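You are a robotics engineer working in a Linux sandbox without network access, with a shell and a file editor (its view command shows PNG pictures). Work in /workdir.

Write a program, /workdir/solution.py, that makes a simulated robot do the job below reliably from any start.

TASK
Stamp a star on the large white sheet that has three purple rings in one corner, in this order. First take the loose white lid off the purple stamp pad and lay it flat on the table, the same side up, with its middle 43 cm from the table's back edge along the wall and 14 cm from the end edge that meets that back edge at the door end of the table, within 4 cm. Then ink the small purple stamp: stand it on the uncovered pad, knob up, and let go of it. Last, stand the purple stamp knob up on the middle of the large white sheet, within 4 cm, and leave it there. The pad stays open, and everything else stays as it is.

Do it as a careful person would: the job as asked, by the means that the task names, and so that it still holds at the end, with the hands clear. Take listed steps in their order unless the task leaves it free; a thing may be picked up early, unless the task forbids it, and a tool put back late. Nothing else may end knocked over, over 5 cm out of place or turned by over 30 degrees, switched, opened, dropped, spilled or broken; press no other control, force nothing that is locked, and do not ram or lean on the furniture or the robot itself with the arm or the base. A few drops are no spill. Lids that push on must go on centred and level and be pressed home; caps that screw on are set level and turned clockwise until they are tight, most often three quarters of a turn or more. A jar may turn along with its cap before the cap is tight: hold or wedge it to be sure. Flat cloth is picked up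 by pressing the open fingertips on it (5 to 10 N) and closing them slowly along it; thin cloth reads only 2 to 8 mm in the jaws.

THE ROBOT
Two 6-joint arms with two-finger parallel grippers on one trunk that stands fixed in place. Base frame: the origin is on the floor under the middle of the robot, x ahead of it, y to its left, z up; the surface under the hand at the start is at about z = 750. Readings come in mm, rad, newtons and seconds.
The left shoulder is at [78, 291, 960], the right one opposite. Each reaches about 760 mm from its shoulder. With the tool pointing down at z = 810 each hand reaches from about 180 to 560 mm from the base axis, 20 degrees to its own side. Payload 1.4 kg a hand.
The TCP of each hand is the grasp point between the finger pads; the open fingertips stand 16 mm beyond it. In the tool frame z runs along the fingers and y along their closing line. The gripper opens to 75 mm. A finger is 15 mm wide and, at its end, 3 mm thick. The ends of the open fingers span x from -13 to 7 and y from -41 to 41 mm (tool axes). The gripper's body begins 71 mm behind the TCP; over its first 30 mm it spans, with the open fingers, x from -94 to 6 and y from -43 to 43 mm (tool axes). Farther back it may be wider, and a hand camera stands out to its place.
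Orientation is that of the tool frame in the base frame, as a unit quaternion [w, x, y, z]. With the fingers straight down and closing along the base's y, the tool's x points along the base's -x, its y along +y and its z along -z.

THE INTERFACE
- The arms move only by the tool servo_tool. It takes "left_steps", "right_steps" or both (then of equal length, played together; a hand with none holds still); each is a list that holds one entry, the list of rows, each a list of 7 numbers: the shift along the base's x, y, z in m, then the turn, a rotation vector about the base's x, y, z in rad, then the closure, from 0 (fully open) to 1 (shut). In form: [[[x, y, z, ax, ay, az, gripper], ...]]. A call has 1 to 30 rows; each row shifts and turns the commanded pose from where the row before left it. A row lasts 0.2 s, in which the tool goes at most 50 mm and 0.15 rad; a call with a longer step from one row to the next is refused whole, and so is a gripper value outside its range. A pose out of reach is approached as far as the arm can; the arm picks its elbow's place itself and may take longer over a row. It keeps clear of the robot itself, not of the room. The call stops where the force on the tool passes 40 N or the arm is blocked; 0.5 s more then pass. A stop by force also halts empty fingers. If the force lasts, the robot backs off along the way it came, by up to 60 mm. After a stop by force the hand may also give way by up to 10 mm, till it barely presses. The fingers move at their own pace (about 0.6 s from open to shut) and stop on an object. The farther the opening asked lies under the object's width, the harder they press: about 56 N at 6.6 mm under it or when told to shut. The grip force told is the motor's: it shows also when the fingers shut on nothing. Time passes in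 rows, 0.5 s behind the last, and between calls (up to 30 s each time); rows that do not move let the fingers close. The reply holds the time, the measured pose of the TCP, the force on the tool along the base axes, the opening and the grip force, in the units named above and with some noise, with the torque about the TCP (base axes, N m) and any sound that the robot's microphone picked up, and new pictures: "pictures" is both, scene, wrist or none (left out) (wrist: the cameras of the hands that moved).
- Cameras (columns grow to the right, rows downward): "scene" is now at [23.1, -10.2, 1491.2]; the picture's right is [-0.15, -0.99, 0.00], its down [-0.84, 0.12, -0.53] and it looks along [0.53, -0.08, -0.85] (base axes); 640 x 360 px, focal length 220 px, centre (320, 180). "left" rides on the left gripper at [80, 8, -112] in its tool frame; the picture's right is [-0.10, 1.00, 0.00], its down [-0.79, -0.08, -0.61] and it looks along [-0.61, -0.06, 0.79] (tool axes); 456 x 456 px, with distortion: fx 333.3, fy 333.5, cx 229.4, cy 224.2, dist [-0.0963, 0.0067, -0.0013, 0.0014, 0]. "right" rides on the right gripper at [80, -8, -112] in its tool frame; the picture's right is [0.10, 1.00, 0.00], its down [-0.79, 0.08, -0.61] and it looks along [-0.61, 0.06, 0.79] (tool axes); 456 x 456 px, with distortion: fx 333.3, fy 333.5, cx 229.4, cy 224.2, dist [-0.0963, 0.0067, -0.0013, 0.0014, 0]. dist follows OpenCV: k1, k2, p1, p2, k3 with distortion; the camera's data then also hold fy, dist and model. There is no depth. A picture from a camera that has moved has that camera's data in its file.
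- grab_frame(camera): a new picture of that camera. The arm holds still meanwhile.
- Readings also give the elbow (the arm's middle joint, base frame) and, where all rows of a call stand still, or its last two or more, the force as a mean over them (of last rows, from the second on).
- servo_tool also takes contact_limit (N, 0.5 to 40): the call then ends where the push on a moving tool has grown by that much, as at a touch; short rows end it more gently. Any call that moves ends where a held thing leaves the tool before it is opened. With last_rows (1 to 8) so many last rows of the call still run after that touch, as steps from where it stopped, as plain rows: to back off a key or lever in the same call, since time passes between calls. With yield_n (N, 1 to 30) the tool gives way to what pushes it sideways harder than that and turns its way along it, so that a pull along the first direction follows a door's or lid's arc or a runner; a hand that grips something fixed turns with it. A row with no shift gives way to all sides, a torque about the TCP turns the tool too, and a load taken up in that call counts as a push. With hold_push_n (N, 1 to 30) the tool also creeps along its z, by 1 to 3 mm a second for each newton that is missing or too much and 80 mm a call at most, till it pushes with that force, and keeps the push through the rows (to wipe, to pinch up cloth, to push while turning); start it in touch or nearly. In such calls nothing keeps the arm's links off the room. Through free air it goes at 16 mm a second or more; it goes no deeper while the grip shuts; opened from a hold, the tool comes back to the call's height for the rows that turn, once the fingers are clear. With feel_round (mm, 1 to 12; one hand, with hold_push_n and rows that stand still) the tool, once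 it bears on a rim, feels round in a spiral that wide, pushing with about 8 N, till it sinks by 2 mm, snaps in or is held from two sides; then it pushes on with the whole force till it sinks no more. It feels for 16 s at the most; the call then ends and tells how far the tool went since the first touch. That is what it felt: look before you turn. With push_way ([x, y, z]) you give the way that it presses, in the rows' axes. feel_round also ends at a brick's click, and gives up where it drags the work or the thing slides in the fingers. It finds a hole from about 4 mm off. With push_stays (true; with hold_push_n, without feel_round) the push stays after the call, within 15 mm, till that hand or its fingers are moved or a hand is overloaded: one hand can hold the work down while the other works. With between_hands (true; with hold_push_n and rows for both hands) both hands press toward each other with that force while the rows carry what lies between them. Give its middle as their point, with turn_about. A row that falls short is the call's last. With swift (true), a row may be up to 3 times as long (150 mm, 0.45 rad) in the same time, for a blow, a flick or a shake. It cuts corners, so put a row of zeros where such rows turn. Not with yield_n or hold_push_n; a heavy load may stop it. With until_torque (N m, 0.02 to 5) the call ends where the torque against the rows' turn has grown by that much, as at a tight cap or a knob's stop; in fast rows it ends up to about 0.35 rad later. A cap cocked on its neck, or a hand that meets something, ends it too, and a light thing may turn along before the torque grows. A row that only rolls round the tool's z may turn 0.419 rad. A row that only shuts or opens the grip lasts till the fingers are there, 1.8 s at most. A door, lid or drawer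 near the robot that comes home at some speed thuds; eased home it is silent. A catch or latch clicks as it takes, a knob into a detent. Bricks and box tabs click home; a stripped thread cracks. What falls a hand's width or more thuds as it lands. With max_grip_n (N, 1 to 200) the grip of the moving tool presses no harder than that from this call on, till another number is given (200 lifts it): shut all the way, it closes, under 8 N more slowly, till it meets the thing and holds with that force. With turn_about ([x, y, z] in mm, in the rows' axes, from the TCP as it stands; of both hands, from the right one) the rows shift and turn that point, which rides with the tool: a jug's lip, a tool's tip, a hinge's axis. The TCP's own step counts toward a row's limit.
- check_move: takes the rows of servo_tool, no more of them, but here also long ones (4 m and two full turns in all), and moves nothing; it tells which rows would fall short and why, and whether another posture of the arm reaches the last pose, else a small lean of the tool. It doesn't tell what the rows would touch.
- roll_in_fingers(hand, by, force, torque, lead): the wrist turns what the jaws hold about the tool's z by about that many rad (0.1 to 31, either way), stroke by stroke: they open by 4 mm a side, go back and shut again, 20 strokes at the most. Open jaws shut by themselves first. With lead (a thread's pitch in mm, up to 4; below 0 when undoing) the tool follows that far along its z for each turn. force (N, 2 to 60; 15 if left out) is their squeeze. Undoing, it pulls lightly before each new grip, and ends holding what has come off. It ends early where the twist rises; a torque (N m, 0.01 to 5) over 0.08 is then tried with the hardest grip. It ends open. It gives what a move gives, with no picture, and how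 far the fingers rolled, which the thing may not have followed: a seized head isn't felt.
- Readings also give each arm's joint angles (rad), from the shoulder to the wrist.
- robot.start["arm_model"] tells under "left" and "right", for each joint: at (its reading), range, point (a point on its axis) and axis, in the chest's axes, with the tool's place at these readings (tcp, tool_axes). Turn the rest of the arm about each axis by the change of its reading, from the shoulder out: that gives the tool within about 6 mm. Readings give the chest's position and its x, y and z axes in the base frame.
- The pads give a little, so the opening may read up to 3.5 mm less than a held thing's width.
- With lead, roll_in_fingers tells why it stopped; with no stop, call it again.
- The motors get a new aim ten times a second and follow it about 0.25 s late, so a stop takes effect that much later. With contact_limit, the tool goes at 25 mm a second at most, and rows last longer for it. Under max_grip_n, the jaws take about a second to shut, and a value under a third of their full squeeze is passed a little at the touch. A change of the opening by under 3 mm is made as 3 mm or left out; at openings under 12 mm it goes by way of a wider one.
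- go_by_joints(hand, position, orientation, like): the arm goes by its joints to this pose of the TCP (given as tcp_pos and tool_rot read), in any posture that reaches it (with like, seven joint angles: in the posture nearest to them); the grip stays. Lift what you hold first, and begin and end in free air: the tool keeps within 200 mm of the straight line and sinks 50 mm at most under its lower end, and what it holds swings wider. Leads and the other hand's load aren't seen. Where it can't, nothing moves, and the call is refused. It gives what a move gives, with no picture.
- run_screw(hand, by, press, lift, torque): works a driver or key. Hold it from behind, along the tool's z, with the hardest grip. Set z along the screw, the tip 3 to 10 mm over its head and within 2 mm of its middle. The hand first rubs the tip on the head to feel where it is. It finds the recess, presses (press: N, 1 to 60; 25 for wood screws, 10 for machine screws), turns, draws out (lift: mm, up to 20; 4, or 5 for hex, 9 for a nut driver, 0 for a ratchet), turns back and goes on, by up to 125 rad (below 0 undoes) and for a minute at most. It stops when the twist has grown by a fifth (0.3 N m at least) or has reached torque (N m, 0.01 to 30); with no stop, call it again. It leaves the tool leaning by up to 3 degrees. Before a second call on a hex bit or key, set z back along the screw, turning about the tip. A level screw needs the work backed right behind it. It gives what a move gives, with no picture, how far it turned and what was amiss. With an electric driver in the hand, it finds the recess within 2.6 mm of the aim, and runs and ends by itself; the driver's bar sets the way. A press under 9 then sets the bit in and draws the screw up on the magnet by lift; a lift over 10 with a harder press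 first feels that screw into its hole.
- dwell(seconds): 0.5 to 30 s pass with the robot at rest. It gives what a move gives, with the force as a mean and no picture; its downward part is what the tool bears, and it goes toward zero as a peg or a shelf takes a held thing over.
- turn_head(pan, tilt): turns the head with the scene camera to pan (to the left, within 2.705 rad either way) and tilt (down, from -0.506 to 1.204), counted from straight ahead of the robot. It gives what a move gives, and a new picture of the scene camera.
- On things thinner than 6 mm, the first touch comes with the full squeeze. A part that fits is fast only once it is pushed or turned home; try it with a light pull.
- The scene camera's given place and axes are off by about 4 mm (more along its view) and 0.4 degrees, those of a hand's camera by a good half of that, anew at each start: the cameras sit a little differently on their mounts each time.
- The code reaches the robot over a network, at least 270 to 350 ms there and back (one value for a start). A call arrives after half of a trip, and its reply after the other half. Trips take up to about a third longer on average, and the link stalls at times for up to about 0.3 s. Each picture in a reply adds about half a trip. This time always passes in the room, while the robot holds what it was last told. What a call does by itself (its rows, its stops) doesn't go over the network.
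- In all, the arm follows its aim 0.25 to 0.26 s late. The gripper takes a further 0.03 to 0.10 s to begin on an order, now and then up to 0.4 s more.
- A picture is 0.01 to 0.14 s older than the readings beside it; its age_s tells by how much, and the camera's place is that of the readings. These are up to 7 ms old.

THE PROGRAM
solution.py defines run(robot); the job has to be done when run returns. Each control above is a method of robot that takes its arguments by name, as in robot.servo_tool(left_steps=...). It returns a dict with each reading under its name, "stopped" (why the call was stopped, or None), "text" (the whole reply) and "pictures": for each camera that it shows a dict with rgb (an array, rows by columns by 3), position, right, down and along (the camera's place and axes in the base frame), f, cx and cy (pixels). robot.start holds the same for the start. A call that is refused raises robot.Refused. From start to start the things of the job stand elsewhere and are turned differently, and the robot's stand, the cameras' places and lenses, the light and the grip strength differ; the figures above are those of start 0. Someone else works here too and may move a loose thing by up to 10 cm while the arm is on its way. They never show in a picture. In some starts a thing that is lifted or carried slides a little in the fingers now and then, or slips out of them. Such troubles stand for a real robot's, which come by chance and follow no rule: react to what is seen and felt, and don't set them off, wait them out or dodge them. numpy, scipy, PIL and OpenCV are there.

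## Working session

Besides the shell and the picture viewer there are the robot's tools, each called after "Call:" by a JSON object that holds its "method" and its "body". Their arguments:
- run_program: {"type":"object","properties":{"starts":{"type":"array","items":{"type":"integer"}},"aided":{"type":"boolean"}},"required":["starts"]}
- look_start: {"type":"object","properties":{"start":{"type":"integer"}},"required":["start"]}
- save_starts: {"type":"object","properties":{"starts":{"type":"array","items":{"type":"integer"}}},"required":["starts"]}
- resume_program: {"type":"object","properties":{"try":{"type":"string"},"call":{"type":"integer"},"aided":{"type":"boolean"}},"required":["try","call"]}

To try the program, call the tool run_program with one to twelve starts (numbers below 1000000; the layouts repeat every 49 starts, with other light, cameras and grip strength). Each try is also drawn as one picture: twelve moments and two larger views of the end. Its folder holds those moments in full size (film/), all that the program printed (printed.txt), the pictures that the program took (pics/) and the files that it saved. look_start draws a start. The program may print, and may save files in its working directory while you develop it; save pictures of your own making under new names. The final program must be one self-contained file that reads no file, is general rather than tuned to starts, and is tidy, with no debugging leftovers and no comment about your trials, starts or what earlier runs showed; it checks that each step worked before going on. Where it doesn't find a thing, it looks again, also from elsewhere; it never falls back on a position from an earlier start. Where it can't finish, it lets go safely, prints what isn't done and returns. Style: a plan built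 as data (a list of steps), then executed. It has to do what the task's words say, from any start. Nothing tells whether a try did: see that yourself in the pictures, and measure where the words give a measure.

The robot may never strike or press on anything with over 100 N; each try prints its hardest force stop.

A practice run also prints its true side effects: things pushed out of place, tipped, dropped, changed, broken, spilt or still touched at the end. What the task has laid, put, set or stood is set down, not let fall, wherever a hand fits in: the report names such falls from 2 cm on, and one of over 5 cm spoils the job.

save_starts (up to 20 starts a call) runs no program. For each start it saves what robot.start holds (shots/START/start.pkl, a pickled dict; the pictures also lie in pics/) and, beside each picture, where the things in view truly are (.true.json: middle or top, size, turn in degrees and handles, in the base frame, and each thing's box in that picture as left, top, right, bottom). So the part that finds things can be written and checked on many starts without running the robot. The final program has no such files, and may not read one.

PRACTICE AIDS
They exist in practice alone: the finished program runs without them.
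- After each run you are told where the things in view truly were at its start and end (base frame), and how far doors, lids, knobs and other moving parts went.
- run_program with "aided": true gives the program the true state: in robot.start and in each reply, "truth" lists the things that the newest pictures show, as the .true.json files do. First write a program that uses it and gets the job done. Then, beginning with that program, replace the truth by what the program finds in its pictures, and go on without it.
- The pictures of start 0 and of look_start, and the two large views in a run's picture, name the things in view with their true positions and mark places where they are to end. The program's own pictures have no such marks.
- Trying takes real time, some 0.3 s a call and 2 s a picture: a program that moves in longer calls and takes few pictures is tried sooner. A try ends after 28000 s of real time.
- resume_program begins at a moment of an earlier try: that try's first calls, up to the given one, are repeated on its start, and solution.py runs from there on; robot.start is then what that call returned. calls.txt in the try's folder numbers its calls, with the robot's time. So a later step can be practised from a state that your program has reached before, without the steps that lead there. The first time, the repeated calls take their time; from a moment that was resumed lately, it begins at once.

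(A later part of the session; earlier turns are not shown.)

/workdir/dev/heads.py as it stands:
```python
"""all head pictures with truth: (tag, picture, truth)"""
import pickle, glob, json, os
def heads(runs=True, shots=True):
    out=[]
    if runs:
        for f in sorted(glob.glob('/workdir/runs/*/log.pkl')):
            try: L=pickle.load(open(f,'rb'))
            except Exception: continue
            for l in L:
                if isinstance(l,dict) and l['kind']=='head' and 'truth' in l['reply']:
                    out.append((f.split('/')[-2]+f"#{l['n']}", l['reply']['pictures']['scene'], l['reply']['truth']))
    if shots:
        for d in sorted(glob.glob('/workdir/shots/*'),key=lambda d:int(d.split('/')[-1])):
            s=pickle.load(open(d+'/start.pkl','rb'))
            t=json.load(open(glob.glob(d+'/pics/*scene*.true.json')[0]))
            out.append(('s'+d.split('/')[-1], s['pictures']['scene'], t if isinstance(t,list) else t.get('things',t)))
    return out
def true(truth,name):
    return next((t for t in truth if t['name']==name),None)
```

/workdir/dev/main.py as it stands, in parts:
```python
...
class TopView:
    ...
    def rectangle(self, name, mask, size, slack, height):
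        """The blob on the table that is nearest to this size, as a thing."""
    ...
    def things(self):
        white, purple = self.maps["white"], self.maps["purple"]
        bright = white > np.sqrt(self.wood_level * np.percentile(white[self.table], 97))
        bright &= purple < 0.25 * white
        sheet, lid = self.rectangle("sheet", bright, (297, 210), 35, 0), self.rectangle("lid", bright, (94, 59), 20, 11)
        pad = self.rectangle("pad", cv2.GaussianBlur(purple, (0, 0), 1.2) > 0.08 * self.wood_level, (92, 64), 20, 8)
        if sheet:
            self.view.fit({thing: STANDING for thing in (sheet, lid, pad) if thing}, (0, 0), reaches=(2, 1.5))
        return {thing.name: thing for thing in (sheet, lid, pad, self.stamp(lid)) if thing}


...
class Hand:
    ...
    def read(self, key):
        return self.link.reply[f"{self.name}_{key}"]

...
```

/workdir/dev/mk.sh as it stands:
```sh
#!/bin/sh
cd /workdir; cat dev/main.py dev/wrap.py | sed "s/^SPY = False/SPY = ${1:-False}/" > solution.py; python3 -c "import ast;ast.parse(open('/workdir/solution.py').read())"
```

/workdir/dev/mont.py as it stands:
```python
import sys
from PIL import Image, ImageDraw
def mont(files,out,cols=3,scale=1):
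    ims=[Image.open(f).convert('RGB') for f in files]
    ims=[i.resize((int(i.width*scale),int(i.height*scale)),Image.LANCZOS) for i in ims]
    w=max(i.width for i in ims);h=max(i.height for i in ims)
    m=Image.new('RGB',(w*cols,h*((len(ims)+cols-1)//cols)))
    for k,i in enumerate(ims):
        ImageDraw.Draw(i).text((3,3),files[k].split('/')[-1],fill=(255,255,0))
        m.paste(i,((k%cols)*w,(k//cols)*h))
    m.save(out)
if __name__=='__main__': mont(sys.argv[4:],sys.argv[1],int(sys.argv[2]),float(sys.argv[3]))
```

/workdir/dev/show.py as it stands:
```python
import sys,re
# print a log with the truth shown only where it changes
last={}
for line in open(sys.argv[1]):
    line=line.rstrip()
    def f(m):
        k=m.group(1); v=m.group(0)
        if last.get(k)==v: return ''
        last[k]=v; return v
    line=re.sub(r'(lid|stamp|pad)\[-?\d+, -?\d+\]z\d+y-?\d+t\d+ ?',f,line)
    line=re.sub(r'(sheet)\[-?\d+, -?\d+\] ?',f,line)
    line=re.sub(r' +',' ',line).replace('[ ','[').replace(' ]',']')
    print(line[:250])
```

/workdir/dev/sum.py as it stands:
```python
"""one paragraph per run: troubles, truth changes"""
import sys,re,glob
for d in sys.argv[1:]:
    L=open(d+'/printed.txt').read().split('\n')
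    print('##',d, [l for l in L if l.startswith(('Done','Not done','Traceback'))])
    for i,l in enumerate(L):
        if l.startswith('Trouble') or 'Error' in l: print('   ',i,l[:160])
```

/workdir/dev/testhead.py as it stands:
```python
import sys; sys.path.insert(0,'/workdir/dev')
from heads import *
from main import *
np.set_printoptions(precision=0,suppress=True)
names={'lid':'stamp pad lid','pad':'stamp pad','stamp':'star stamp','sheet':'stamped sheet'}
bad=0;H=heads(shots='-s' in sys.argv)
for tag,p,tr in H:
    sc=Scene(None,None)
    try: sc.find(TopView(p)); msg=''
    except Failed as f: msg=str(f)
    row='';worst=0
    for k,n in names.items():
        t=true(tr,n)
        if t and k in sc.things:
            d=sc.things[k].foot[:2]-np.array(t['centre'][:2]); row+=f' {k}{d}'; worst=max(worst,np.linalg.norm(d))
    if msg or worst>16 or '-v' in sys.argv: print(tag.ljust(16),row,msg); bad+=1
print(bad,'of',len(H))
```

```bash
cd /workdir && python3 - <<'EOF'
s=open('dev/main.py').read()
def rep(a,b,n=1):
    global s
    assert s.count(a)==n,(s.count(a),a)
    s=s.replace(a,b)
rep('''        pad = self.rectangle("pad", cv2.GaussianBlur(purple, (0, 0), 1.2) > 0.08 * self.wood_level, (92, 64), 20, 8)
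''','''        inky = cv2.GaussianBlur(purple, (0, 0), 1.2) > 0.08 * self.wood_level
        pad = self.rectangle("pad", inky & ~bright, (92, 64), 20, 8)
''')
open('dev/main.py','w').write(s)
EOF
python3 dev/testhead.py; python3 dev/sum.py runs/014*; python3 dev/show.py runs/014_start21/printed.txt | cut -c1-190 | sed -n '1,135p'
```

```text
014_start11#26    lid[12.  6.] pad[16. -8.] stamp[2. 3.] sheet[6. 2.] 
014_start11#47    lid[11.  6.] pad[17. -8.] stamp[4. 3.] sheet[7. 4.] 
014_start21#43    lid[-5. -1.] stamp[-13.   0.] sheet[-9.  3.] the pad was not found
014_start21#49    lid[-5. -1.] stamp[-13.   1.] sheet[-9.  4.] the pad was not found
014_start21#51    lid[-4. -1.] stamp[-13.   1.] sheet[-9.  4.] the pad was not found
014_start21#57    lid[-5. -1.] stamp[-13.   1.] sheet[-9.  3.] the pad was not found
014_start21#59    lid[-6. -0.] stamp[-14.   1.] sheet[-11.   4.] the pad was not found
014_start21#63    lid[-5. -1.] stamp[-15.   0.] sheet[-9.  3.] the pad was not found
014_start21#69    lid[-5. -1.] stamp[-14.   1.] sheet[-9.  3.] the pad was not found
014_start21#71    lid[-4. -1.] stamp[-13.  -0.] sheet[-9.  4.] the pad was not found
014_start21#73    lid[-6. -0.] stamp[-15.  -0.] sheet[-11.   4.] the pad was not found
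014_start21#81    lid[-4. -0.] stamp[-14.   1.] sheet[-9.  4.] the pad was not found
014_start21#83    lid[-6. -0.] stamp[-16.  -0.] sheet[-11.   4.] the pad was not found
014_start21#85    lid[-5. -1.] stamp[-13.  -0.] sheet[-9.  3.] the pad was not found
14 of 139
## runs/014_start11 ['Done.']
    26 Trouble at 'lay the lid on the table': the lid slipped out of the fingers
    50 Trouble at 'lay the lid on the table': the fingers did not get hold of the lid
## runs/014_start12 ['Done.']
    53 Trouble at 'stand the stamp on the pad': the stamp is not where it was seen
## runs/014_start15 ['Done.']
    84 Trouble at 'stand the stamp on the pad': the stamp or its place is out of reach
## runs/014_start2 ['Done.']
## runs/014_start21 ['Done.']
    48 Trouble at 'stand the stamp on the pad': the stamp is not where it was seen
    56 Trouble at 'stand the stamp on the pad': the pad was not found
    61 Trouble at 'stand the stamp on the pad': the pad was not found
    66 Trouble at 'stand the stamp on the pad': the pad was not found
    71 Trouble at 'stand the stamp on the pad': the pad was not found
    77 Trouble at 'stand the stamp on the pad': the stamp or its place is out of reach
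## runs/014_start3 ['Done.']
 #1 t4.6 l d[-129.2 361.3 68.2] at[230.1 521.2 1001.2] F[-2.4 -4.3 -2.8] w75.0 g0.1 el1.54 cam1112 lid[602, 84]z752y-19t0 stamp[590, -44]z750y-18t0 pad[603, 85]z750y-19t0 sheet[681, -154]
 #2 t8.8 r d[-81.5 -398. 0.3] at[229. -519.9 1004.9] F[-2.8 4.6 -3.] w75.0 g0.0 el1.53 cam1116 
SURVEY #4 sheet[671.9 -150.5 750.]y45.0t0 lid[595.6 84.8 752.3]y-18.2t0 stamp[578.6 -42.1 750.]y0.0t0 pad[595.6 84.8 750.]y-18.2t0 goal [349.3 152.1 750.] | 
== inspect left None
 #5 t16.5 l d[245.2 -389.4 -130.9] at[473.7 131.9 872.4] F[-4.7 2.3 0.1] w75.0 g0.1 el1.69 cam937 
LOOK #6 l err[-1. -1.2 -0.9 9.4 -3.3 -6.] tcp[462.2 132.9 873.6] sh1.00 lid[592.1 85.7 752.3]y-18.3t0q0.98 | 
== orient_lid left None
LOOK #7 l err[-1.1 -1.1 -1. 9.9 -3.8 -7.] tcp[461.2 132.7 874.3] sh1.00 lid[590. 79.8 752.3]y162.1t0q0.78 | 
LOOK #8 l err[-1.1 -1.2 -1. 9.7 -3.7 -6.2] tcp[461.7 132.6 873.6] sh1.00 lid[591.8 85.6 752.3]y-18.3t0q0.98 | 
== approach left None
 #9 t21.6 l d[85.6 -33.5 -56.6] at[562.5 98.1 819.6] F[-7.3 3.5 0.1] w75.0 g0.1 el1.19 cam881 
LOOK #10 l err[-1.2 -1.5 -1.3 11.2 -1.5 -6.7] tcp[549.4 99. 820.3] sh0.92 lid[590.5 84.8 752.3]y-17.9t0q0.97 | 
 #11 t25.0 l d[-4.9 -1.9 -31.4] at[559.8 95.5 790.3] F[-1.4 1. 2.] w75.0 g0.1 el1.21 cam854 
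LOOK #12 l err[-1. -1.5 -1.3 11.9 -0.9 -6.7] tcp[546.2 96.9 790.9] sh0.89 lid[589.4 84.9 752.3]y-17.9t0q0.96 | 
 #13 t28.2 l d[-0.8 0.5 -19.8] at[558. 96.8 770.6] F[-3.8 2.6 1.7] w75.0 g0.1 el1.23 cam835 
LOOK #14 l err[-0.9 -1.4 -1.3 12.3 0. -7.2] tcp[544. 99.2 771.6] sh0.85 lid[589.1 85.6 752.3]y-18.0t0q0.98 | 
== take left 28
 #15 t31.9 l d[0. 0. 0.] at[557.4 96.6 769.] F[-2.2 1.4 1.2] w64.5 g14.1 el1.24 cam834 
 #16 t34.5 l d[4.4 -1.9 33.1] at[556.7 96.9 783.6] F[-1.8 0.8 -2.5] w64.5 g13.5 el1.21 cam849 lid[601, 84]z765y-19t1 pad[601, 86]z750y-19t0 
 #17 t36.6 l d[1.4 -0.6 5.2] at[560.1 95.5 792.] F[5. -1.7 -2.1] w64.5 g13.7 el1.21 cam855 lid[604, 82]z774y-19t1 
 #18 t38.6 l d[-2.7 1. -3.3] at[557.2 96.7 791.] F[7.5 -3.2 -1.7] w64.5 g13.2 el1.23 cam855 lid[601, 84]z773y-19t0 
== check_pad_stayed left 28
LOOK #19 l err[-1. -1.2 -1.3 11.2 -0.9 -5.5] tcp[544.7 97.9 790.9] sh0.88 pad[590.5 86.4 750.]y-18.4t0q0.94 lid[588.3 84.6 774.1]y-19.5t1q0.85 | 
== carry left 28
 #20 t42.4 l d[-57.1 20.3 2.6] at[500.4 116.4 794.8] F[6. -1.8 -1.9] w64.5 g13.4 el1.64 cam859 lid[543, 98]z778y-25t0 
 #21 t45.2 l d[-56.9 19.9 -1.6] at[443.3 136.3 795.1] F[5.3 -2.7 -2.1] w64.5 g14.1 el1.98 cam858 lid[483, 112]z779y-32t1 
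 #22 t48.0 l d[-57.7 19.4 -1.] at[386.8 154.6 796.] F[4.4 -1.9 -1.9] w64.5 g13.8 el2.26 cam858 lid[424, 126]z780y-39t1 
 #23 t50.9 l d[-57.6 20.8 -1.8] at[329.6 176.3 794.3] F[3.3 -2.5 -1.8] w64.5 g13.1 el2.52 cam856 lid[363, 142]z778y-46t1 
== set_down left 28
 #24 t53.5 l d[-3.5 1.2 -19.8] at[326.9 176.7 778.8] F[-1.8 2. 1.8] w64.5 g13.5 el2.54 cam842 lid[361, 144]z763y-46t1 
 stand at read z 766.9
 #25 t55.4 l d[-2.3 1. -4.2] at[326.2 176.5 775.2] F[0.7 1.3 2.6] w64.5 g13.3 el2.54 cam838 lid[360, 144]z759y-46t1 
 #26 t57.2 l d[-0.6 0.2 -2.7] at[325.7 176.7 771.8] F[0.1 0.9 2.7] w64.5 g14.0 el2.55 cam835 lid[360, 144]z755y-46t1 
 #27 t60.1 l d[0. 0. -5.9] at[324.9 176.5 766.5] F[0.1 0.9 2.2] w75.0 g0.0 el2.55 cam830 lid[359, 144]z750y-46t0 
 #28 t63.0 l d[5.3 -2.3 39.8] at[326.3 176.1 800.2] F[0.3 0.7 -3.2] w75.0 g0.0 el2.52 cam862 
 #29 t65.8 l d[-24.6 12.9 58.5] at[302.5 189.9 858.3] F[-0.5 -0.7 -2.9] w75.0 g0.0 el2.49 cam921 
== inspect left 28
 #30 t68.2 l d[15.3 -23. 1.5] at[318.5 165.7 862.6] F[-3.1 3. -0.5] w75.0 g0.1 el2.35 cam931 
LOOK #31 l err[-0.8 -1.2 -0.7 7.4 -2.9 -5.1] tcp[309.4 167.5 864.2] sh0.99 lid[351.2 145.6 750.]y-46.0t0q0.98 | 
 #32 t74.2 l d[-87.9 362.4 133.6] at[232.5 523.1 997.] F[-2.6 -4.2 -2.6] w75.0 g0.1 el1.51 cam1110 
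SURVEY #33 sheet[671.9 -150.5 750.]y45.0t0 lid[354.4 143.5 750.]y-46.0t0 pad[593.4 85.8 750.]y-19.1t0 stamp[578.6 -42. 750.]y0.0t0 goal [349.3 152.1 750.] | 
== inspect left None
 #34 t81.3 l d[272.8 -524.1 -130.2] at[505.5 5.1 873.3] F[-8.4 5.6 -1.1] w51.0 g0.1 el1.09 cam938 
LOOK #35 l err[-1.1 -0.9 -0.8 8.2 -3.6 -3.6] tcp[496.1 7.1 872.9] sh1.00 stamp[580.7 -40.9 750.]y-1.3t0q0.84 | 
== approach left None
 #36 t85.3 l d[83.4 -43.4 -44.1] at[585.3 -41.4 828.6] F[-3.6 2.4 0.8] w51.0 g0.0 el1.00 cam855 stamp[604, 26]z750y-15t0 
LOOK #37 l err[-0.9 -0.8 -0.3 7.9 -5.5 -7.] tcp[573.5 -39.9 828.3] sh1.00 stamp[580.7 -40.9 750.]y-1.3t0q0.00 | 
LOOK #38 l err[-0.9 -0.8 -0.3 7.9 -5.5 -7.] tcp[573.5 -39.9 828.3] stamp[580.7 -40.9 750.]y-1.3t0q0.00 | 
Trouble at 'stand the stamp on the pad': the stamp is not where it was seen
 #39 t89.1 l d[0. 0. 0.] at[585.3 -41.3 828.4] F[-1.1 0.5 1.1] w51.0 g0.1 el1.00 cam855 
 #40 t91.5 l d[-18.1 12. 42.8] at[567.4 -29. 856.2] F[8.2 -5.5 -0.7] w51.0 g0.0 el1.17 cam882 
 #41 t97.4 l d[-334.4 557.9 137.9] at[234.9 527.7 1004.3] F[-2.4 -4.4 -2.4] w75.0 g0.0 el1.49 cam1115 
SURVEY #43 sheet[672.1 -150.9 750.]y45.0t0 lid[354. 143.2 750.]y-45.8t0 stamp[590.8 26.1 750.]y0.0t0 goal [349.3 152.1 750.] | 
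SURVEY #45 sheet[672.3 -150.3 750.]y44.9t0 lid[354.8 143.4 750.]y-45.8t0 stamp[589.9 26. 750.]y0.0t0 goal [349.3 152.1 750.] | 
SURVEY #47 sheet[670.5 -150.1 750.]y45.0t0 lid[353.2 143.6 750.]y-45.6t0 stamp[588.5 26.2 750.]y0.0t0 goal [349.3 152.1 750.] | 
SURVEY #49 sheet[672. -150.5 750.]y45.0t0 lid[354.4 143.3 750.]y-45.7t0 stamp[590.9 26.8 750.]y0.0t0 goal [349.3 152.1 750.] | 
Trouble at 'stand the stamp on the pad': the pad was not found
SURVEY #51 sheet[672.2 -150.3 750.]y44.9t0 lid[354.7 143.5 750.]y-45.8t0 stamp[591. 26.9 750.]y0.0t0 goal [349.3 152.1 750.] | 
SURVEY #53 sheet[670.4 -149.9 750.]y45.0t0 lid[353. 143.6 750.]y-45.8t0 stamp[588.6 26.2 750.]y0.0t0 goal [349.3 152.1 750.] | 
SURVEY #55 sheet[672. -150.5 750.]y45.0t0 lid[354.2 143.3 750.]y-45.9t0 stamp[590.7 26.1 750.]y0.0t0 goal [349.3 152.1 750.] | 
SURVEY #57 sheet[672.2 -150.9 750.]y45.0t0 lid[354. 143.1 750.]y-45.7t0 stamp[591. 26.5 750.]y0.0t0 goal [349.3 152.1 750.] | 
Trouble at 'stand the stamp on the pad': the pad was not found
SURVEY #59 sheet[670.4 -149.8 750.]y45.0t0 lid[353. 143.6 750.]y-45.8t0 stamp[590.2 27. 750.]y0.0t0 goal [349.3 152.1 750.] | 
SURVEY #61 sheet[672. -150.4 750.]y45.0t0 lid[354.3 143.4 750.]y-46.2t0 stamp[590.8 26.7 750.]y0.0t0 goal [349.3 152.1 750.] | 
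SURVEY #63 sheet[672.1 -150.9 750.]y45.1t0 lid[354. 143.2 750.]y-45.9t0 stamp[589.4 26.3 750.]y0.0t0 goal [349.3 152.1 750.] | 
SURVEY #65 sheet[672.3 -150.4 750.]y44.9t0 lid[354.7 143.5 750.]y-45.8t0 stamp[590.8 26.7 750.]y0.0t0 goal [349.3 152.1 750.] | 
Trouble at 'stand the stamp on the pad': the pad was not found
SURVEY #67 sheet[672.1 -150.4 750.]y45.0t0 lid[354.3 143.5 750.]y-45.6t0 stamp[589.4 25.9 750.]y0.0t0 goal [349.3 152.1 750.] | 
SURVEY #69 sheet[672.1 -150.9 750.]y45.0t0 lid[354. 143.1 750.]y-45.9t0 stamp[589.6 26.9 750.]y0.0t0 goal [349.3 152.1 750.] | 
SURVEY #71 sheet[672.3 -150.4 750.]y45.0t0 lid[354.6 143.5 750.]y-45.8t0 stamp[591.2 25.6 750.]y0.0t0 goal [349.3 152.1 750.] | 
SURVEY #73 sheet[670.4 -149.9 750.]y45.0t0 lid[353.1 143.5 750.]y-46.0t0 stamp[589. 26. 750.]y0.0t0 goal [349.3 152.1 750.] | 
Trouble at 'stand the stamp on the pad': the pad was not found
SURVEY #75 sheet[672.2 -150.7 750.]y45.1t0 lid[353.9 143.2 750.]y-46.0t0 pad[769. -115.2 750.]y-80.0t0 stamp[590.6 26.2 750.]y0.0t0 goal [349.3 152.1 750.] | 
== inspect right None
 #76 t145.6 r d[266.5 445.4 -136.9] at[494.8 -76.3 868.3] F[-6.7 -4. -0.1] w51.9 g0.1 el1.45 cam933 
LOOK #77 r err[-0.2 -1. -0.4 4.1 7.1 -4.3] tcp[486.6 -72.5 870.4] sh1.00 stamp[595.8 30.7 750.]y0.0t0q0.85 | 
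== approach right None
Trouble at 'stand the stamp on the pad': the stamp or its place is out of reach
 #78 t149.0 r d[0. 0. 0.] at[494.9 -76.1 868.4] F[-4.8 -2.6 -0.2] w51.9 g0.0 el1.45 cam932 
 #79 t154.0 r d[-267.8 -453.8 134.5] at[230.4 -525.5 1000.1] F[-2.5 3.9 -2.7] w75.0 g0.0 el1.51 cam1112 
SURVEY #81 sheet[672.1 -150.4 750.]y45.0t0 lid[354.5 143.6 750.]y-46.4t0 stamp[590.1 26.9 750.]y0.0t0 goal [349.3 152.1 750.] | 
SURVEY #83 sheet[670.4 -150.1 750.]y45.0t0 lid[353.2 143.6 750.]y-45.6t0 stamp[588.3 26. 750.]y0.0t0 goal [349.3 152.1 750.] | 
SURVEY #85 sheet[671.9 -150.5 750.]y45.0t0 lid[354.4 143.5 750.]y-46.2t0 stamp[590.7 25.9 750.]y0.0t0 goal [349.3 152.1 750.] | 
SURVEY #87 sheet[672. -150.9 750.]y45.0t0 lid[354.1 143.1 750.]y-46.2t0 pad[593.5 85.6 750.]y-18.7t0 stamp[590.4 26.1 750.]y0.0t0 goal [349.3 152.1 750.] | 
== inspect left None
 #88 t170.2 l d[277. -485.7 -138.2] at[514.3 46.4 869.4] F[-7.8 4.8 -0.8] w51.0 g0.1 el1.22 cam934 
LOOK #89 l err[-1. -1. -0.8 8.2 -2.8 -3.7] tcp[505.1 48.5 869.1] sh1.00 stamp[594.8 28.5 750.]y0.6t0q0.91 | 
== approach left None
 #90 t173.8 l d[91.9 -16.3 -39.2] at[601.1 24.9 831.] F[-10.5 5. 0.3] w51.0 g0.0 el0.94 cam872 
LOOK #91 l err[-0.7 -0.9 -0.5 7.6 -4.7 -4.9] tcp[590.9 25. 830.3] sh1.00 stamp[595.5 28.7 750.]y-0.7t0q0.91 | 
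 #92 t177.1 l d[0.8 5.4 -30.6] at[607.1 29.9 802.2] F[-0.8 0.3 0.6] w51.0 g0.0 el0.98 cam842 
LOOK #93 l err[-0.9 -0.9 -0.5 8. -4.4 -6.2] tcp[596.1 30.6 802.2] sh1.00 stamp[595.2 28.2 750.]y-1.4t0q0.95 | 
 #94 t180.3 l d[-6.1 -2.2 -27.2] at[603.1 28.7 778.3] F[2.2 -0.7 1.9] w51.0 g0.1 el1.01 cam819 
== take left 38
 #95 t184.5 l d[0. 0. 0.] at[603.7 28.2 778.] F[-3.4 1.6 1.8] w11.9 g21.4 el1.01 cam819 stamp[604, 28]z750y-14t0 pad[602, 78]z750y-24t0 
 #96 t187.2 l d[4.4 -2.2 34.7] at[600.8 29.7 790.3] F[-0.1 0.6 -2.5] w11.9 g21.9 el0.99 cam833 stamp[600, 29]z761y-14t1 
 #97 t189.5 l d[2.9 -1.5 9.7] at[604.1 28.3 800.2] F[4.4 -1.8 -2.4] w11.9 g21.1 el0.97 cam841 stamp[604, 28]z771y-14t0 
== carry left 38
 #98 t192.3 l d[-10.8 62.5 -0.3] at[591.9 87.3 803.8] F[8. -3.6 -1.8] w11.9 g20.9 el1.30 cam844 stamp[591, 85]z776y-9t0 
== aim_at_pad left 38
LOOK #99 l err[-0.8 -1.1 -0.5 8.6 -4.3 -7.] tcp[580. 87.7 804.1] pad[593.7 80.2 750.]y-23.2t0q0.96 stamp[585.8 84.9 775.]y-1.5t5q0.83 | 
== set_down left 38
 #100 t195.0 l d[-5.3 -6.2 -9.9] at[590.2 84.9 804.2] F[-2.9 1.9 -0.2] w11.9 g21.7 el1.29 cam845 
 #101 t197.0 l d[-0.1 -1.5 -4.] at[591.8 83.8 803.9] F[-5.9 2.9 1.] w11.9 g21.2 el1.27 cam845 stamp[592, 84]z776y-9t0 
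 #102 t199.0 l d[-1.7 -0.4 -3.7] at[591.9 81.2 803.9] F[2. -0.8 1.6] w11.9 g21.5 el1.28 cam844 stamp[593, 82]z776y-9t0 
 #103 t201.0 l d[-1. 4.1 -3.7] at[591.4 83.7 800.9] F[0.6 -0.5 1.9] w11.9 g21.2 el1.28 cam842 stamp[591, 82]z774y-9t0 
 stand at read z 791.3
 #104 t202.8 l d[0.4 -0.2 -2.4] at[590.2 84. 797.] F[-0.4 -0.3 1.7] w11.9 g22.1 el1.28 cam839 stamp[590, 83]z770y-9t1 
 #105 t204.7 l d[-0.3 0.1 -3.] at[590.4 83.6 794.7] F[0. -0.2 1.8] w11.9 g21.4 el1.29 cam836 stamp[591, 83]z767y-9t0 
 #106 t207.5 l d[0. 0. -4.5] at[589.1 83.6 789.] F[-1.2 0.5 1.9] w51.9 g0.0 el1.29 cam831 stamp[590, 83]z762y-9t0 
 #107 t209.7 l d[4.7 -1.9 24.7] at[588.2 84.3 792.7] F[1.9 -0.6 -3.4] w51.9 g0.1 el1.28 cam836 
 #108 t212.6 l d[-24.8 10.3 63.7] at[570.9 91.8 864.2] F[6.4 -2.5 -0.8] w51.9 g0.1 el1.34 cam906 
== inspect left 38
 #109 t215.0 l d[-72.9 -11.4 6.4] at[496.5 82.2 871.4] F[3.8 -1.6 -0.9] w51.9 g0.0 el1.38 cam940 
LOOK #110 l err[-0.9 -1. -0.8 8.4 -2.9 -2.8] tcp[487.4 83.7 870.5] sh1.00 stamp[579.9 84.9 762.5]y-0.1t0q0.98 pad[593.6 80. 750.]y-23.2t0q0.96 | 
 #111 t221.1 l d[-262.5 448.4 127.3] at[233.4 527.5 1004.8] F[-2.7 -4.5 -2.8] w74.8 g0.1 el1.47 cam1117 
SURVEY #112 sheet[672. -150.9 750.]y45.0t0 lid[354. 143.1 750.]y-46.1t0 pad[594.1 78.5 750.]y-22.7t0 stamp[576.9 81.6 762.5]y0.0t0 goal [349.3 152.1 750.] | 
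== inspect right None
 #113 t228.0 r d[268.5 483.1 -125.5] at[495. -45.9 878.] F[-6.8 -4.6 -0.7] w51.9 g0.1 el1.30 cam944 
LOOK #114 r err[-0.3 -0.7 -0.3 4.3 8.6 -7.1] tcp[484.7 -42. 882.5] sh1.00 stamp[580.9 88.4 762.5]y0.4t0q0.90 pad[594. 84.2 750.]y-23.7t0q1.00 | 
== approach right None
 #115 t232.7 r d[92.6 132.4 -41.4] at[590. 84. 839.3] F[-8.2 -6.3 0.6] w51.9 g0.0 el0.85 cam856 
LOOK #116 r err[-0.1 -0.5 -0.4 4.8 9. -8.2] tcp[577.2 85.8 841.3] sh0.75 stamp[579.8 87.9 762.5]y-2.7t0q0.92 pad[592.4 84.1 750.]y-24.0t0q0.99 | 
 #117 t236.3 r d[-3.3 -2.3 -33.2] at[589.4 84.5 810.9] F[0.5 0. 2.7] w51.9 g0.0 el0.91 cam827 
LOOK #118 r err[0.4 0. -0.8 5.1 7.2 -8.5] tcp[577.3 84.6 812.8] sh0.67 stamp[580.8 86.4 762.5]y-10.5t0q0.86 pad[593.1 81.6 750.]y-23.5t0q0.98 | 
 #119 t239.7 r d[-1.1 -4.1 -24.9] at[586.7 82.1 785.] F[-0.2 -0.4 2.4] w51.9 g0.1 el0.95 cam802 
 #120 t241.8 r d[2.4 1.4 12.] at[586.9 82.8 783.8] F[4.5 3.2 -0.9] w51.9 g0.1 el0.96 cam800 
 #121 t243.8 r d[0.8 -0.4 6.7] at[587.3 81.8 784.4] F[6.6 4.7 -2.5] w51.9 g0.0 el0.97 cam800 
 #122 t245.8 r d[0.6 0.9 6.7] at[585.5 80.5 786.] F[-0. 0.2 -2.5] w51.9 g0.1 el0.96 cam803 
 #123 t247.8 r d[2.1 2. 4.5] at[588.2 82.9 792.6] F[3.6 2.7 -2.] w51.9 g0.0 el0.96 cam808 
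== take right 48
 #124 t252.4 r d[0. 0. 0.] at[588. 83.1 793.9] F[1.9 1.7 -1.] w11.9 g21.2 el0.96 cam809 stamp[588, 85]z762y-9t0 pad[601, 80]z750y-24t0 
 #125 t254.7 r d[-0.5 -0.3 10.8] at[589. 83.8 803.7] F[4.8 3.9 -2.4] w11.9 g21.5 el0.96 cam818 stamp[589, 86]z772y-9t0 
== carry right 48
 #126 t257.5 r d[22.8 -61.5 -1.9] at[610.4 24.5 802.8] F[7.8 4.8 -2.2] w11.9 g21.0 el1.07 cam819 stamp[610, 27]z772y-14t0 
```

```bash
cd /workdir && python3 dev/show.py runs/014_start11/printed.txt | cut -c1-200 | sed -n '14,92p'; python3 dev/show.py runs/014_start15/printed.txt | cut -c1-200 | sed -n '76,90p'
```

```text
 #12 t27.1 l d[-1. 0.2 8.] at[592.1 130.5 791.9] F[6.9 -2.6 -0.8] w75.0 g0.0 el1.16 cam851 
 #13 t29.0 l d[1.4 -1.1 4.1] at[592.7 129.6 794.9] F[-3.8 1.1 -1.4] w75.0 g0.1 el1.15 cam854 
LOOK #14 l err[-2.7 1.5 2.3 0.2 1.8 5.3] tcp[595.3 130.8 790.1] sh1.00 lid[641.5 119.7 752.3]y-18.0t0q0.96 | 
 #15 t32.2 l d[-3.4 3.3 -32.3] at[593.6 130.7 778.3] F[-0.3 -0.5 1.9] w75.0 g0.1 el1.17 cam837 
LOOK #16 l err[-2.6 1.4 2.3 0.4 1.3 3.7] tcp[595.1 131.6 774.8] sh1.00 lid[640.7 120. 752.3]y-18.1t0q0.95 | 
== take left 28
 #17 t35.8 l d[0. 0. 0.] at[594.3 131.3 776.8] F[-0.7 0.2 1.4] w64.5 g13.8 el1.17 cam835 lid[638, 119]z752y-18t0 
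 #18 t38.4 l d[4.7 -1.5 33.9] at[591.7 131.9 789.9] F[0.9 -0.5 -2.7] w64.5 g13.9 el1.15 cam850 lid[635, 120]z762y-18t1 pad[636, 121]z750y-18t0 
 #19 t40.6 l d[4.2 -1.1 7.2] at[596.4 130.7 799.1] F[1.7 -0.5 -2.1] w64.5 g13.5 el1.14 cam856 lid[640, 118]z773y-18t0 
== check_pad_stayed left 28
LOOK #20 l err[-2.7 1.6 2.2 0.4 1.2 5.6] tcp[598.9 131.2 794.] sh1.00 pad[641.1 120.6 750.]y-17.8t0q0.92 lid[644.2 118.5 773.2]y-17.5t0q0.88 | 
== carry left 28
 #21 t44.9 l d[-58.7 26.1 -0.2] at[538.4 156.2 803.9] F[6.3 -2.1 -1.6] w51.3 g0.0 el1.59 cam860 lid[575, 129]z750y-29t8 sheet[716, -119] stopped in row 9 (left hand): the held thing left the tool; the
Trouble at 'lay the lid on the table': the lid slipped out of the fingers
 #22 t47.3 l d[0. 0. 0.] at[538.6 155.9 804.2] F[-3.7 0.9 0.1] w75.0 g0.1 el1.59 cam861 sheet[716, -119]
 #23 t50.0 l d[-25.5 7.6 59.4] at[516.1 162.5 859.8] F[5.5 -1.7 -1.] w75.0 g0.0 el1.62 cam918 
 #24 t54.6 l d[-285.3 357.1 145.8] at[229.8 518.6 1010.1] F[-1.2 -2.1 -1.7] w75.0 g0.1 el1.53 cam1119 
SURVEY #26 sheet[722.1 -116.6 750.]y45.0t0 lid[586.9 134.7 750.]y-24.4t0 pad[652.3 112.9 750.]y70.9t0 stamp[594.6 -66.9 750.]y0.0t0 goal [399.7 205. 750.] | 
== inspect left None
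 #27 t62.0 l d[231.6 -348.9 -136.5] at[458.8 174.8 874.] F[-5.6 1.6 0.1] w75.0 g0.0 el1.86 cam935 
LOOK #28 l err[-1.4 1.3 2.3 -18.9 6.9 30.6] tcp[490.2 171.7 855.4] sh0.86 lid[604.5 120.9 750.]y-29.0t0q0.79 | 
== orient_lid left None
LOOK #29 l err[-1.2 1.3 2.5 -19.9 8.6 31.2] tcp[491.7 172.9 855.2] sh0.86 lid[601.9 115.3 750.]y152.7t0q0.72 | 
LOOK #30 l err[-1.2 1.3 2.5 -20.2 8.6 31.3] tcp[492.1 172.9 855.2] sh0.86 lid[605.7 121.6 750.]y-29.1t0q0.79 | 
== approach left None
 #31 t67.0 l d[72.6 -30. -40.2] at[533. 142.5 836.8] F[-5.5 2.6 0.7] w75.0 g0.1 el1.55 cam893 
LOOK #32 l err[-1.1 1.1 2.6 -19.9 7. 32.7] tcp[566.9 138.3 818.3] sh0.93 lid[606.8 121.8 750.]y-29.8t0q0.75 | 
 #33 t70.4 l d[-2.1 5.6 -29.2] at[533.3 145.3 811.7] F[-0.7 -0.2 2.] w75.0 g0.0 el1.58 cam869 
 #34 t72.4 l d[-1.5 2.4 -1.9] at[529.6 148.8 805.8] F[-4.2 0.5 0.9] w75.0 g0.1 el1.58 cam866 
 #35 t74.4 l d[7.3 -2.7 13.1] at[533.3 147.4 809.1] F[-3.1 0.9 -1.5] w75.0 g0.1 el1.57 cam868 
LOOK #36 l err[-1.1 1.2 2.8 -26. 3.4 36.5] tcp[572.6 137.2 789.9] sh0.92 lid[612.1 119.2 750.]y-30.2t0q0.73 | 
 #37 t77.6 l d[-5.9 5.6 -30.8] at[533.2 150.3 791.9] F[0.1 -0.2 2.] w75.0 g0.2 el1.60 cam850 
 #38 t79.5 l d[-1.6 1.1 -1.9] at[531.2 152.6 787.8] F[-2. 0.1 1.9] w75.0 g0.0 el1.61 cam847 
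 #39 t81.5 l d[4.5 -3.3 12.6] at[530.9 151.4 789.8] F[-1.6 0.8 -1.4] w75.0 g0.1 el1.60 cam849 
LOOK #40 l err[-1.9 0.6 3.5 -32.9 3.6 42.2] tcp[578.4 138.5 768.6] sh0.90 lid[617.2 117.9 750.]y-31.2t0q0.70 | 
== take left 28
 #41 t88.9 l d[0. 0. 0.] at[532.4 151.4 790.3] F[3. -0.9 -1.1] w0.0 g43.9 el1.60 cam849 
Trouble at 'lay the lid on the table': the fingers did not get hold of the lid
 #42 t91.5 l d[0. 0. 0.] at[532.3 151.3 790.4] F[2.8 -0.9 -1.1] w74.8 g0.0 el1.60 cam849 
 #43 t94.1 l d[-0.5 0.2 30.6] at[529.8 152.5 816.7] F[1.1 -0.5 -2.6] w74.8 g0.1 el1.57 cam877 
 #44 t96.9 l d[-26.9 8.3 61.4] at[507.6 158.6 881.6] F[4.9 -1. -1.] w74.8 g0.0 el1.58 cam942 
 #45 t101.1 l d[-297.2 336. 159.6] at[221.7 478.8 1039.7] F[-2.9 -5.5 -5.4] w74.8 g0.0 el1.54 cam1149 sheet[716, -119] ['left hand out of reach, approached as far as the arm can: row 16 (row 16: joint
SURVEY #47 sheet[723. -115.5 750.]y44.9t0 lid[586.3 135.4 750.]y-24.6t0 pad[653.3 113. 750.]y71.9t0 stamp[596.8 -67.3 750.]y0.0t0 goal [399.7 205. 750.] | sheet[716, -119]
== inspect left None
 #48 t108.6 l d[194.4 -297.2 -148.9] at[412.2 185.7 890.5] F[-3.2 1.9 0.2] w74.8 g0.1 el2.03 cam953 
LOOK #49 l err[-4.3 3. 1.6 -33.9 -7.3 29.6] tcp[452.5 167. 880.3] sh0.68 lid[581.2 130.8 750.]y-27.1t0q0.29 | 
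LOOK #50 l err[-4.3 3. 1.6 -33.9 -7.3 29.6] tcp[452.5 167. 880.3] lid[615.4 113.5 750.]y-26.6t0q0.77 | 
== orient_lid left None
LOOK #51 l err[-4.3 2.8 1.5 -31.7 -8.2 28.7] tcp[449.9 166.6 880.2] sh0.66 lid[611.1 107.7 750.]y154.4t0q0.75 | 
LOOK #52 l err[-4.5 2.8 1.3 -30.4 -9.6 27.4] tcp[447.9 165.7 880.8] sh0.66 lid[613.2 112.6 750.]y-26.3t0q0.86 | 
== approach left None
 #53 t114.8 l d[125.6 -31.8 -66.9] at[541. 151.3 827.] F[-5.9 0.9 0.9] w74.8 g0.1 el1.57 cam880 
LOOK #54 l err[-4.5 3.5 1.3 -27.8 -6.7 30.7] tcp[576.6 132. 816.1] sh0.66 lid[615.7 109.8 750.]y-27.5t0q0.80 | 
 #55 t118.2 l d[-2.5 -4.7 -26.4] at[541.8 148.1 803.7] F[-0.1 0.2 2.1] w74.8 g0.0 el1.59 cam856 
 #56 t120.1 l d[-0.5 2.5 6.4] at[537.5 150. 797.9] F[5.1 -1.6 -1.1] w74.8 g0.2 el1.62 cam851 
 #57 t122.1 l d[1.5 -0.2 4.4] at[536. 150.8 797.8] F[1.1 -0.4 -2.5] w74.8 g0.0 el1.62 cam852 
 #58 t124.1 l d[1.7 -2.6 3.9] at[537.2 149.1 801.5] F[-0.4 0.6 -2.7] w74.8 g0.1 el1.61 cam855 
LOOK #59 l err[-4.6 3.8 0.6 -34.4 -4.8 35.2] tcp[580.7 128.7 789.7] sh0.62 lid[625.3 105.1 750.]y-27.2t0q0.81 | 
 #60 t127.1 l d[-2.9 -3.4 -31.8] at[541.6 145. 786.6] F[-1.6 0.5 1.9] w74.8 g0.0 el1.62 cam838 
 #61 t129.0 l d[-2. 0.8 -4.5] at[539.3 144.7 781.2] F[-3. 1.5 1.5] w74.8 g0.1 el1.63 cam833 
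LOOK #62 l err[-4.7 4.1 -0.4 -44. -4.4 40.] tcp[593. 120.7 771.1] sh0.66 lid[637.6 99.9 750.]y-26.4t0q0.75 | 
== take left 28
 #63 t132.7 l d[0. 0. 0.] at[539.1 144.9 780.5] F[-1.2 0.6 1.3] w62.7 g13.1 el1.63 cam833 lid[583, 132]z750y-19t8 
 #64 t135.2 l d[4.4 -1.3 33.1] at[537. 145.5 797.9] F[0.1 0.2 -2.9] w62.7 g13.1 el1.61 cam851 lid[580, 133]z767y-19t7 
 #65 t137.2 l d[2.2 -0.2 4.6] at[539.1 145.4 803.1] F[2.5 -0.2 -2.2] w62.7 g13.3 el1.60 cam856 lid[582, 134]z772y-19t7 
== check_pad_stayed left 28
== carry left 28
 #66 t140.0 l d[-56.3 35.4 -1.7] at[485.7 177.9 806.2] F[3.9 -1.5 -1.6] w62.7 g13.2 el1.93 cam858 lid[527, 161]z776y-23t8 
 #67 t142.8 l d[-56.5 34.2 -2.5] at[429.2 211.6 805.3] F[4.1 -1.5 -2.1] w62.7 g13.0 el2.21 cam857 lid[469, 191]z774y-28t8 
 #68 t145.6 l d[-54.7 33.2 -0.8] at[375.9 245.1 805.7] F[3.2 -1.6 -1.8] w62.7 g13.0 el2.43 cam856 lid[414, 221]z775y-33t8 
 #69 t148.3 l d[-57.1 33.9 -2.] at[318.3 280.2 803.7] F[3.9 -0.7 -1.7] w62.7 g12.2 el2.63 cam855 lid[355, 252]z773y-38t8 
== set_down left 28
 #70 t150.7 l d[-1.6 -2.3 -18.4] at[319.1 278.2 789.9] F[-0.1 1.5 2.6] w62.7 g12.5 el2.64 cam841 lid[356, 251]z760y-38t6 
 stand at read z 780.0
 #71 t152.5 l d[-1. -0.1 -3.] at[317.4 277.6 786.5] F[-0.7 1.1 2.6] w62.7 g12.8 el2.65 cam838 lid[354, 251]z756y-38t6 
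 #72 t154.2 l d[-1.8 -0.2 -3.1] at[315.9 277. 783.5] F[-0.4 1.4 2.2] w62.7 g12.8 el2.66 cam835 lid[353, 250]z753y-38t6 
 #73 t157.0 l d[0. 0. -4.4] at[314.6 277. 778.6] F[-1.4 0.5 2.] w74.7 g0.1 el2.67 cam830 lid[354, 251]z750y-38t0 
 #74 t159.6 l d[4.4 0.4 36.8] at[315.7 277. 810.2] F[0.3 -0. -3.2] w74.7 g0.1 el2.62 cam862 
 #75 t162.3 l d[-22.7 5. 61.] at[293.3 282.3 871.2] F[0.9 -0.9 -2.8] w74.7 g0.0 el2.55 cam922 
== inspect left 42
 #61 t138.0 l d[-64.7 -15.8 21.9] at[532.8 52. 882.6] F[-3. 1.9 -1.1] w52.0 g0.1 el1.02 cam949 
LOOK #62 l err[-0.8 -1. -0.2 -5. 7.1 1.2] tcp[540.5 56. 883.6] sh1.00 stamp[626.7 52.6 762.5]y0.7t0q0.89 pad[645.9 51.3 750.]y-16.7t0q0.99 | 
 #63 t144.1 l d[-298.1 462.4 127.4] at[234.2 508.5 1012.6] F[-2.2 -3.6 -2.8] w75.0 g0.1 el1.51 cam1125 
SURVEY #64 sheet[724.1 -185.3 750.]y44.8t0 lid[407.2 128.8 750.]y-42.8t0 pad[826.4 -146.1 750.]y-10.3t0 stamp[632.7 53.5 750.]y0.0t0 goal [402.1 126.6 750.] | 
== inspect left None
 #65 t150.9 l d[299.2 -461.8 -143.] at[532.8 49.6 872.6] F[-8.5 4.9 -1.1] w51.9 g0.0 el1.09 cam937 
LOOK #66 l err[-0.7 -1. -0.2 -5.2 7.7 1.3] tcp[541. 54. 873.6] sh1.00 stamp[640.7 48. 750.]y-1.1t0q0.56 | 
== approach left None
Trouble at 'stand the stamp on the pad': the stamp or its place is out of reach
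 #67 t154.0 l d[0. 0. 0.] at[532.9 49.5 872.7] F[-6.1 3.6 -0.6] w51.9 g0.1 el1.09 cam937 
 #68 t159.2 l d[-297.9 462.8 137.6] at[236.7 506. 1003.5] F[-2.1 -3.8 -3.] w75.0 g0.0 el1.55 cam1115 
SURVEY #70 sheet[722.8 -183.4 750.]y44.9t0 lid[405.9 130.5 750.]y-43.4t0 pad[644.4 54.1 750.]y-16.9t0 stamp[621. 56. 762.5]y0.0t0 goal [402.1 126.6 750.] | 
== inspect right None
 #71 t167.6 r d[299.9 458.9 -124.1] at[532.2 -63.9 882.3] F[-8.1 -4.5 -1.3] w52.0 g0.1 el1.16 cam944 
```

```bash
cd /workdir && ls runs/014_start11/v0[0-6]*; cd runs/014_start11; python3 ../../dev/mont.py /tmp/a.png 4 0.8 $(ls v0[1-6]*_l.png | sed -n '3,14p')
```

```text
runs/014_start11/v006_l.png
runs/014_start11/v007_l.png
runs/014_start11/v008_l.png
runs/014_start11/v010_l.png
runs/014_start11/v014_l.png
runs/014_start11/v016_l.png
runs/014_start11/v020_l.png
runs/014_start11/v028_l.png
runs/014_start11/v029_l.png
runs/014_start11/v030_l.png
runs/014_start11/v032_l.png
runs/014_start11/v036_l.png
runs/014_start11/v040_l.png
runs/014_start11/v049_l.png
runs/014_start11/v050_l.png
runs/014_start11/v051_l.png
runs/014_start11/v052_l.png
runs/014_start11/v054_l.png
runs/014_start11/v059_l.png
runs/014_start11/v062_l.png
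```

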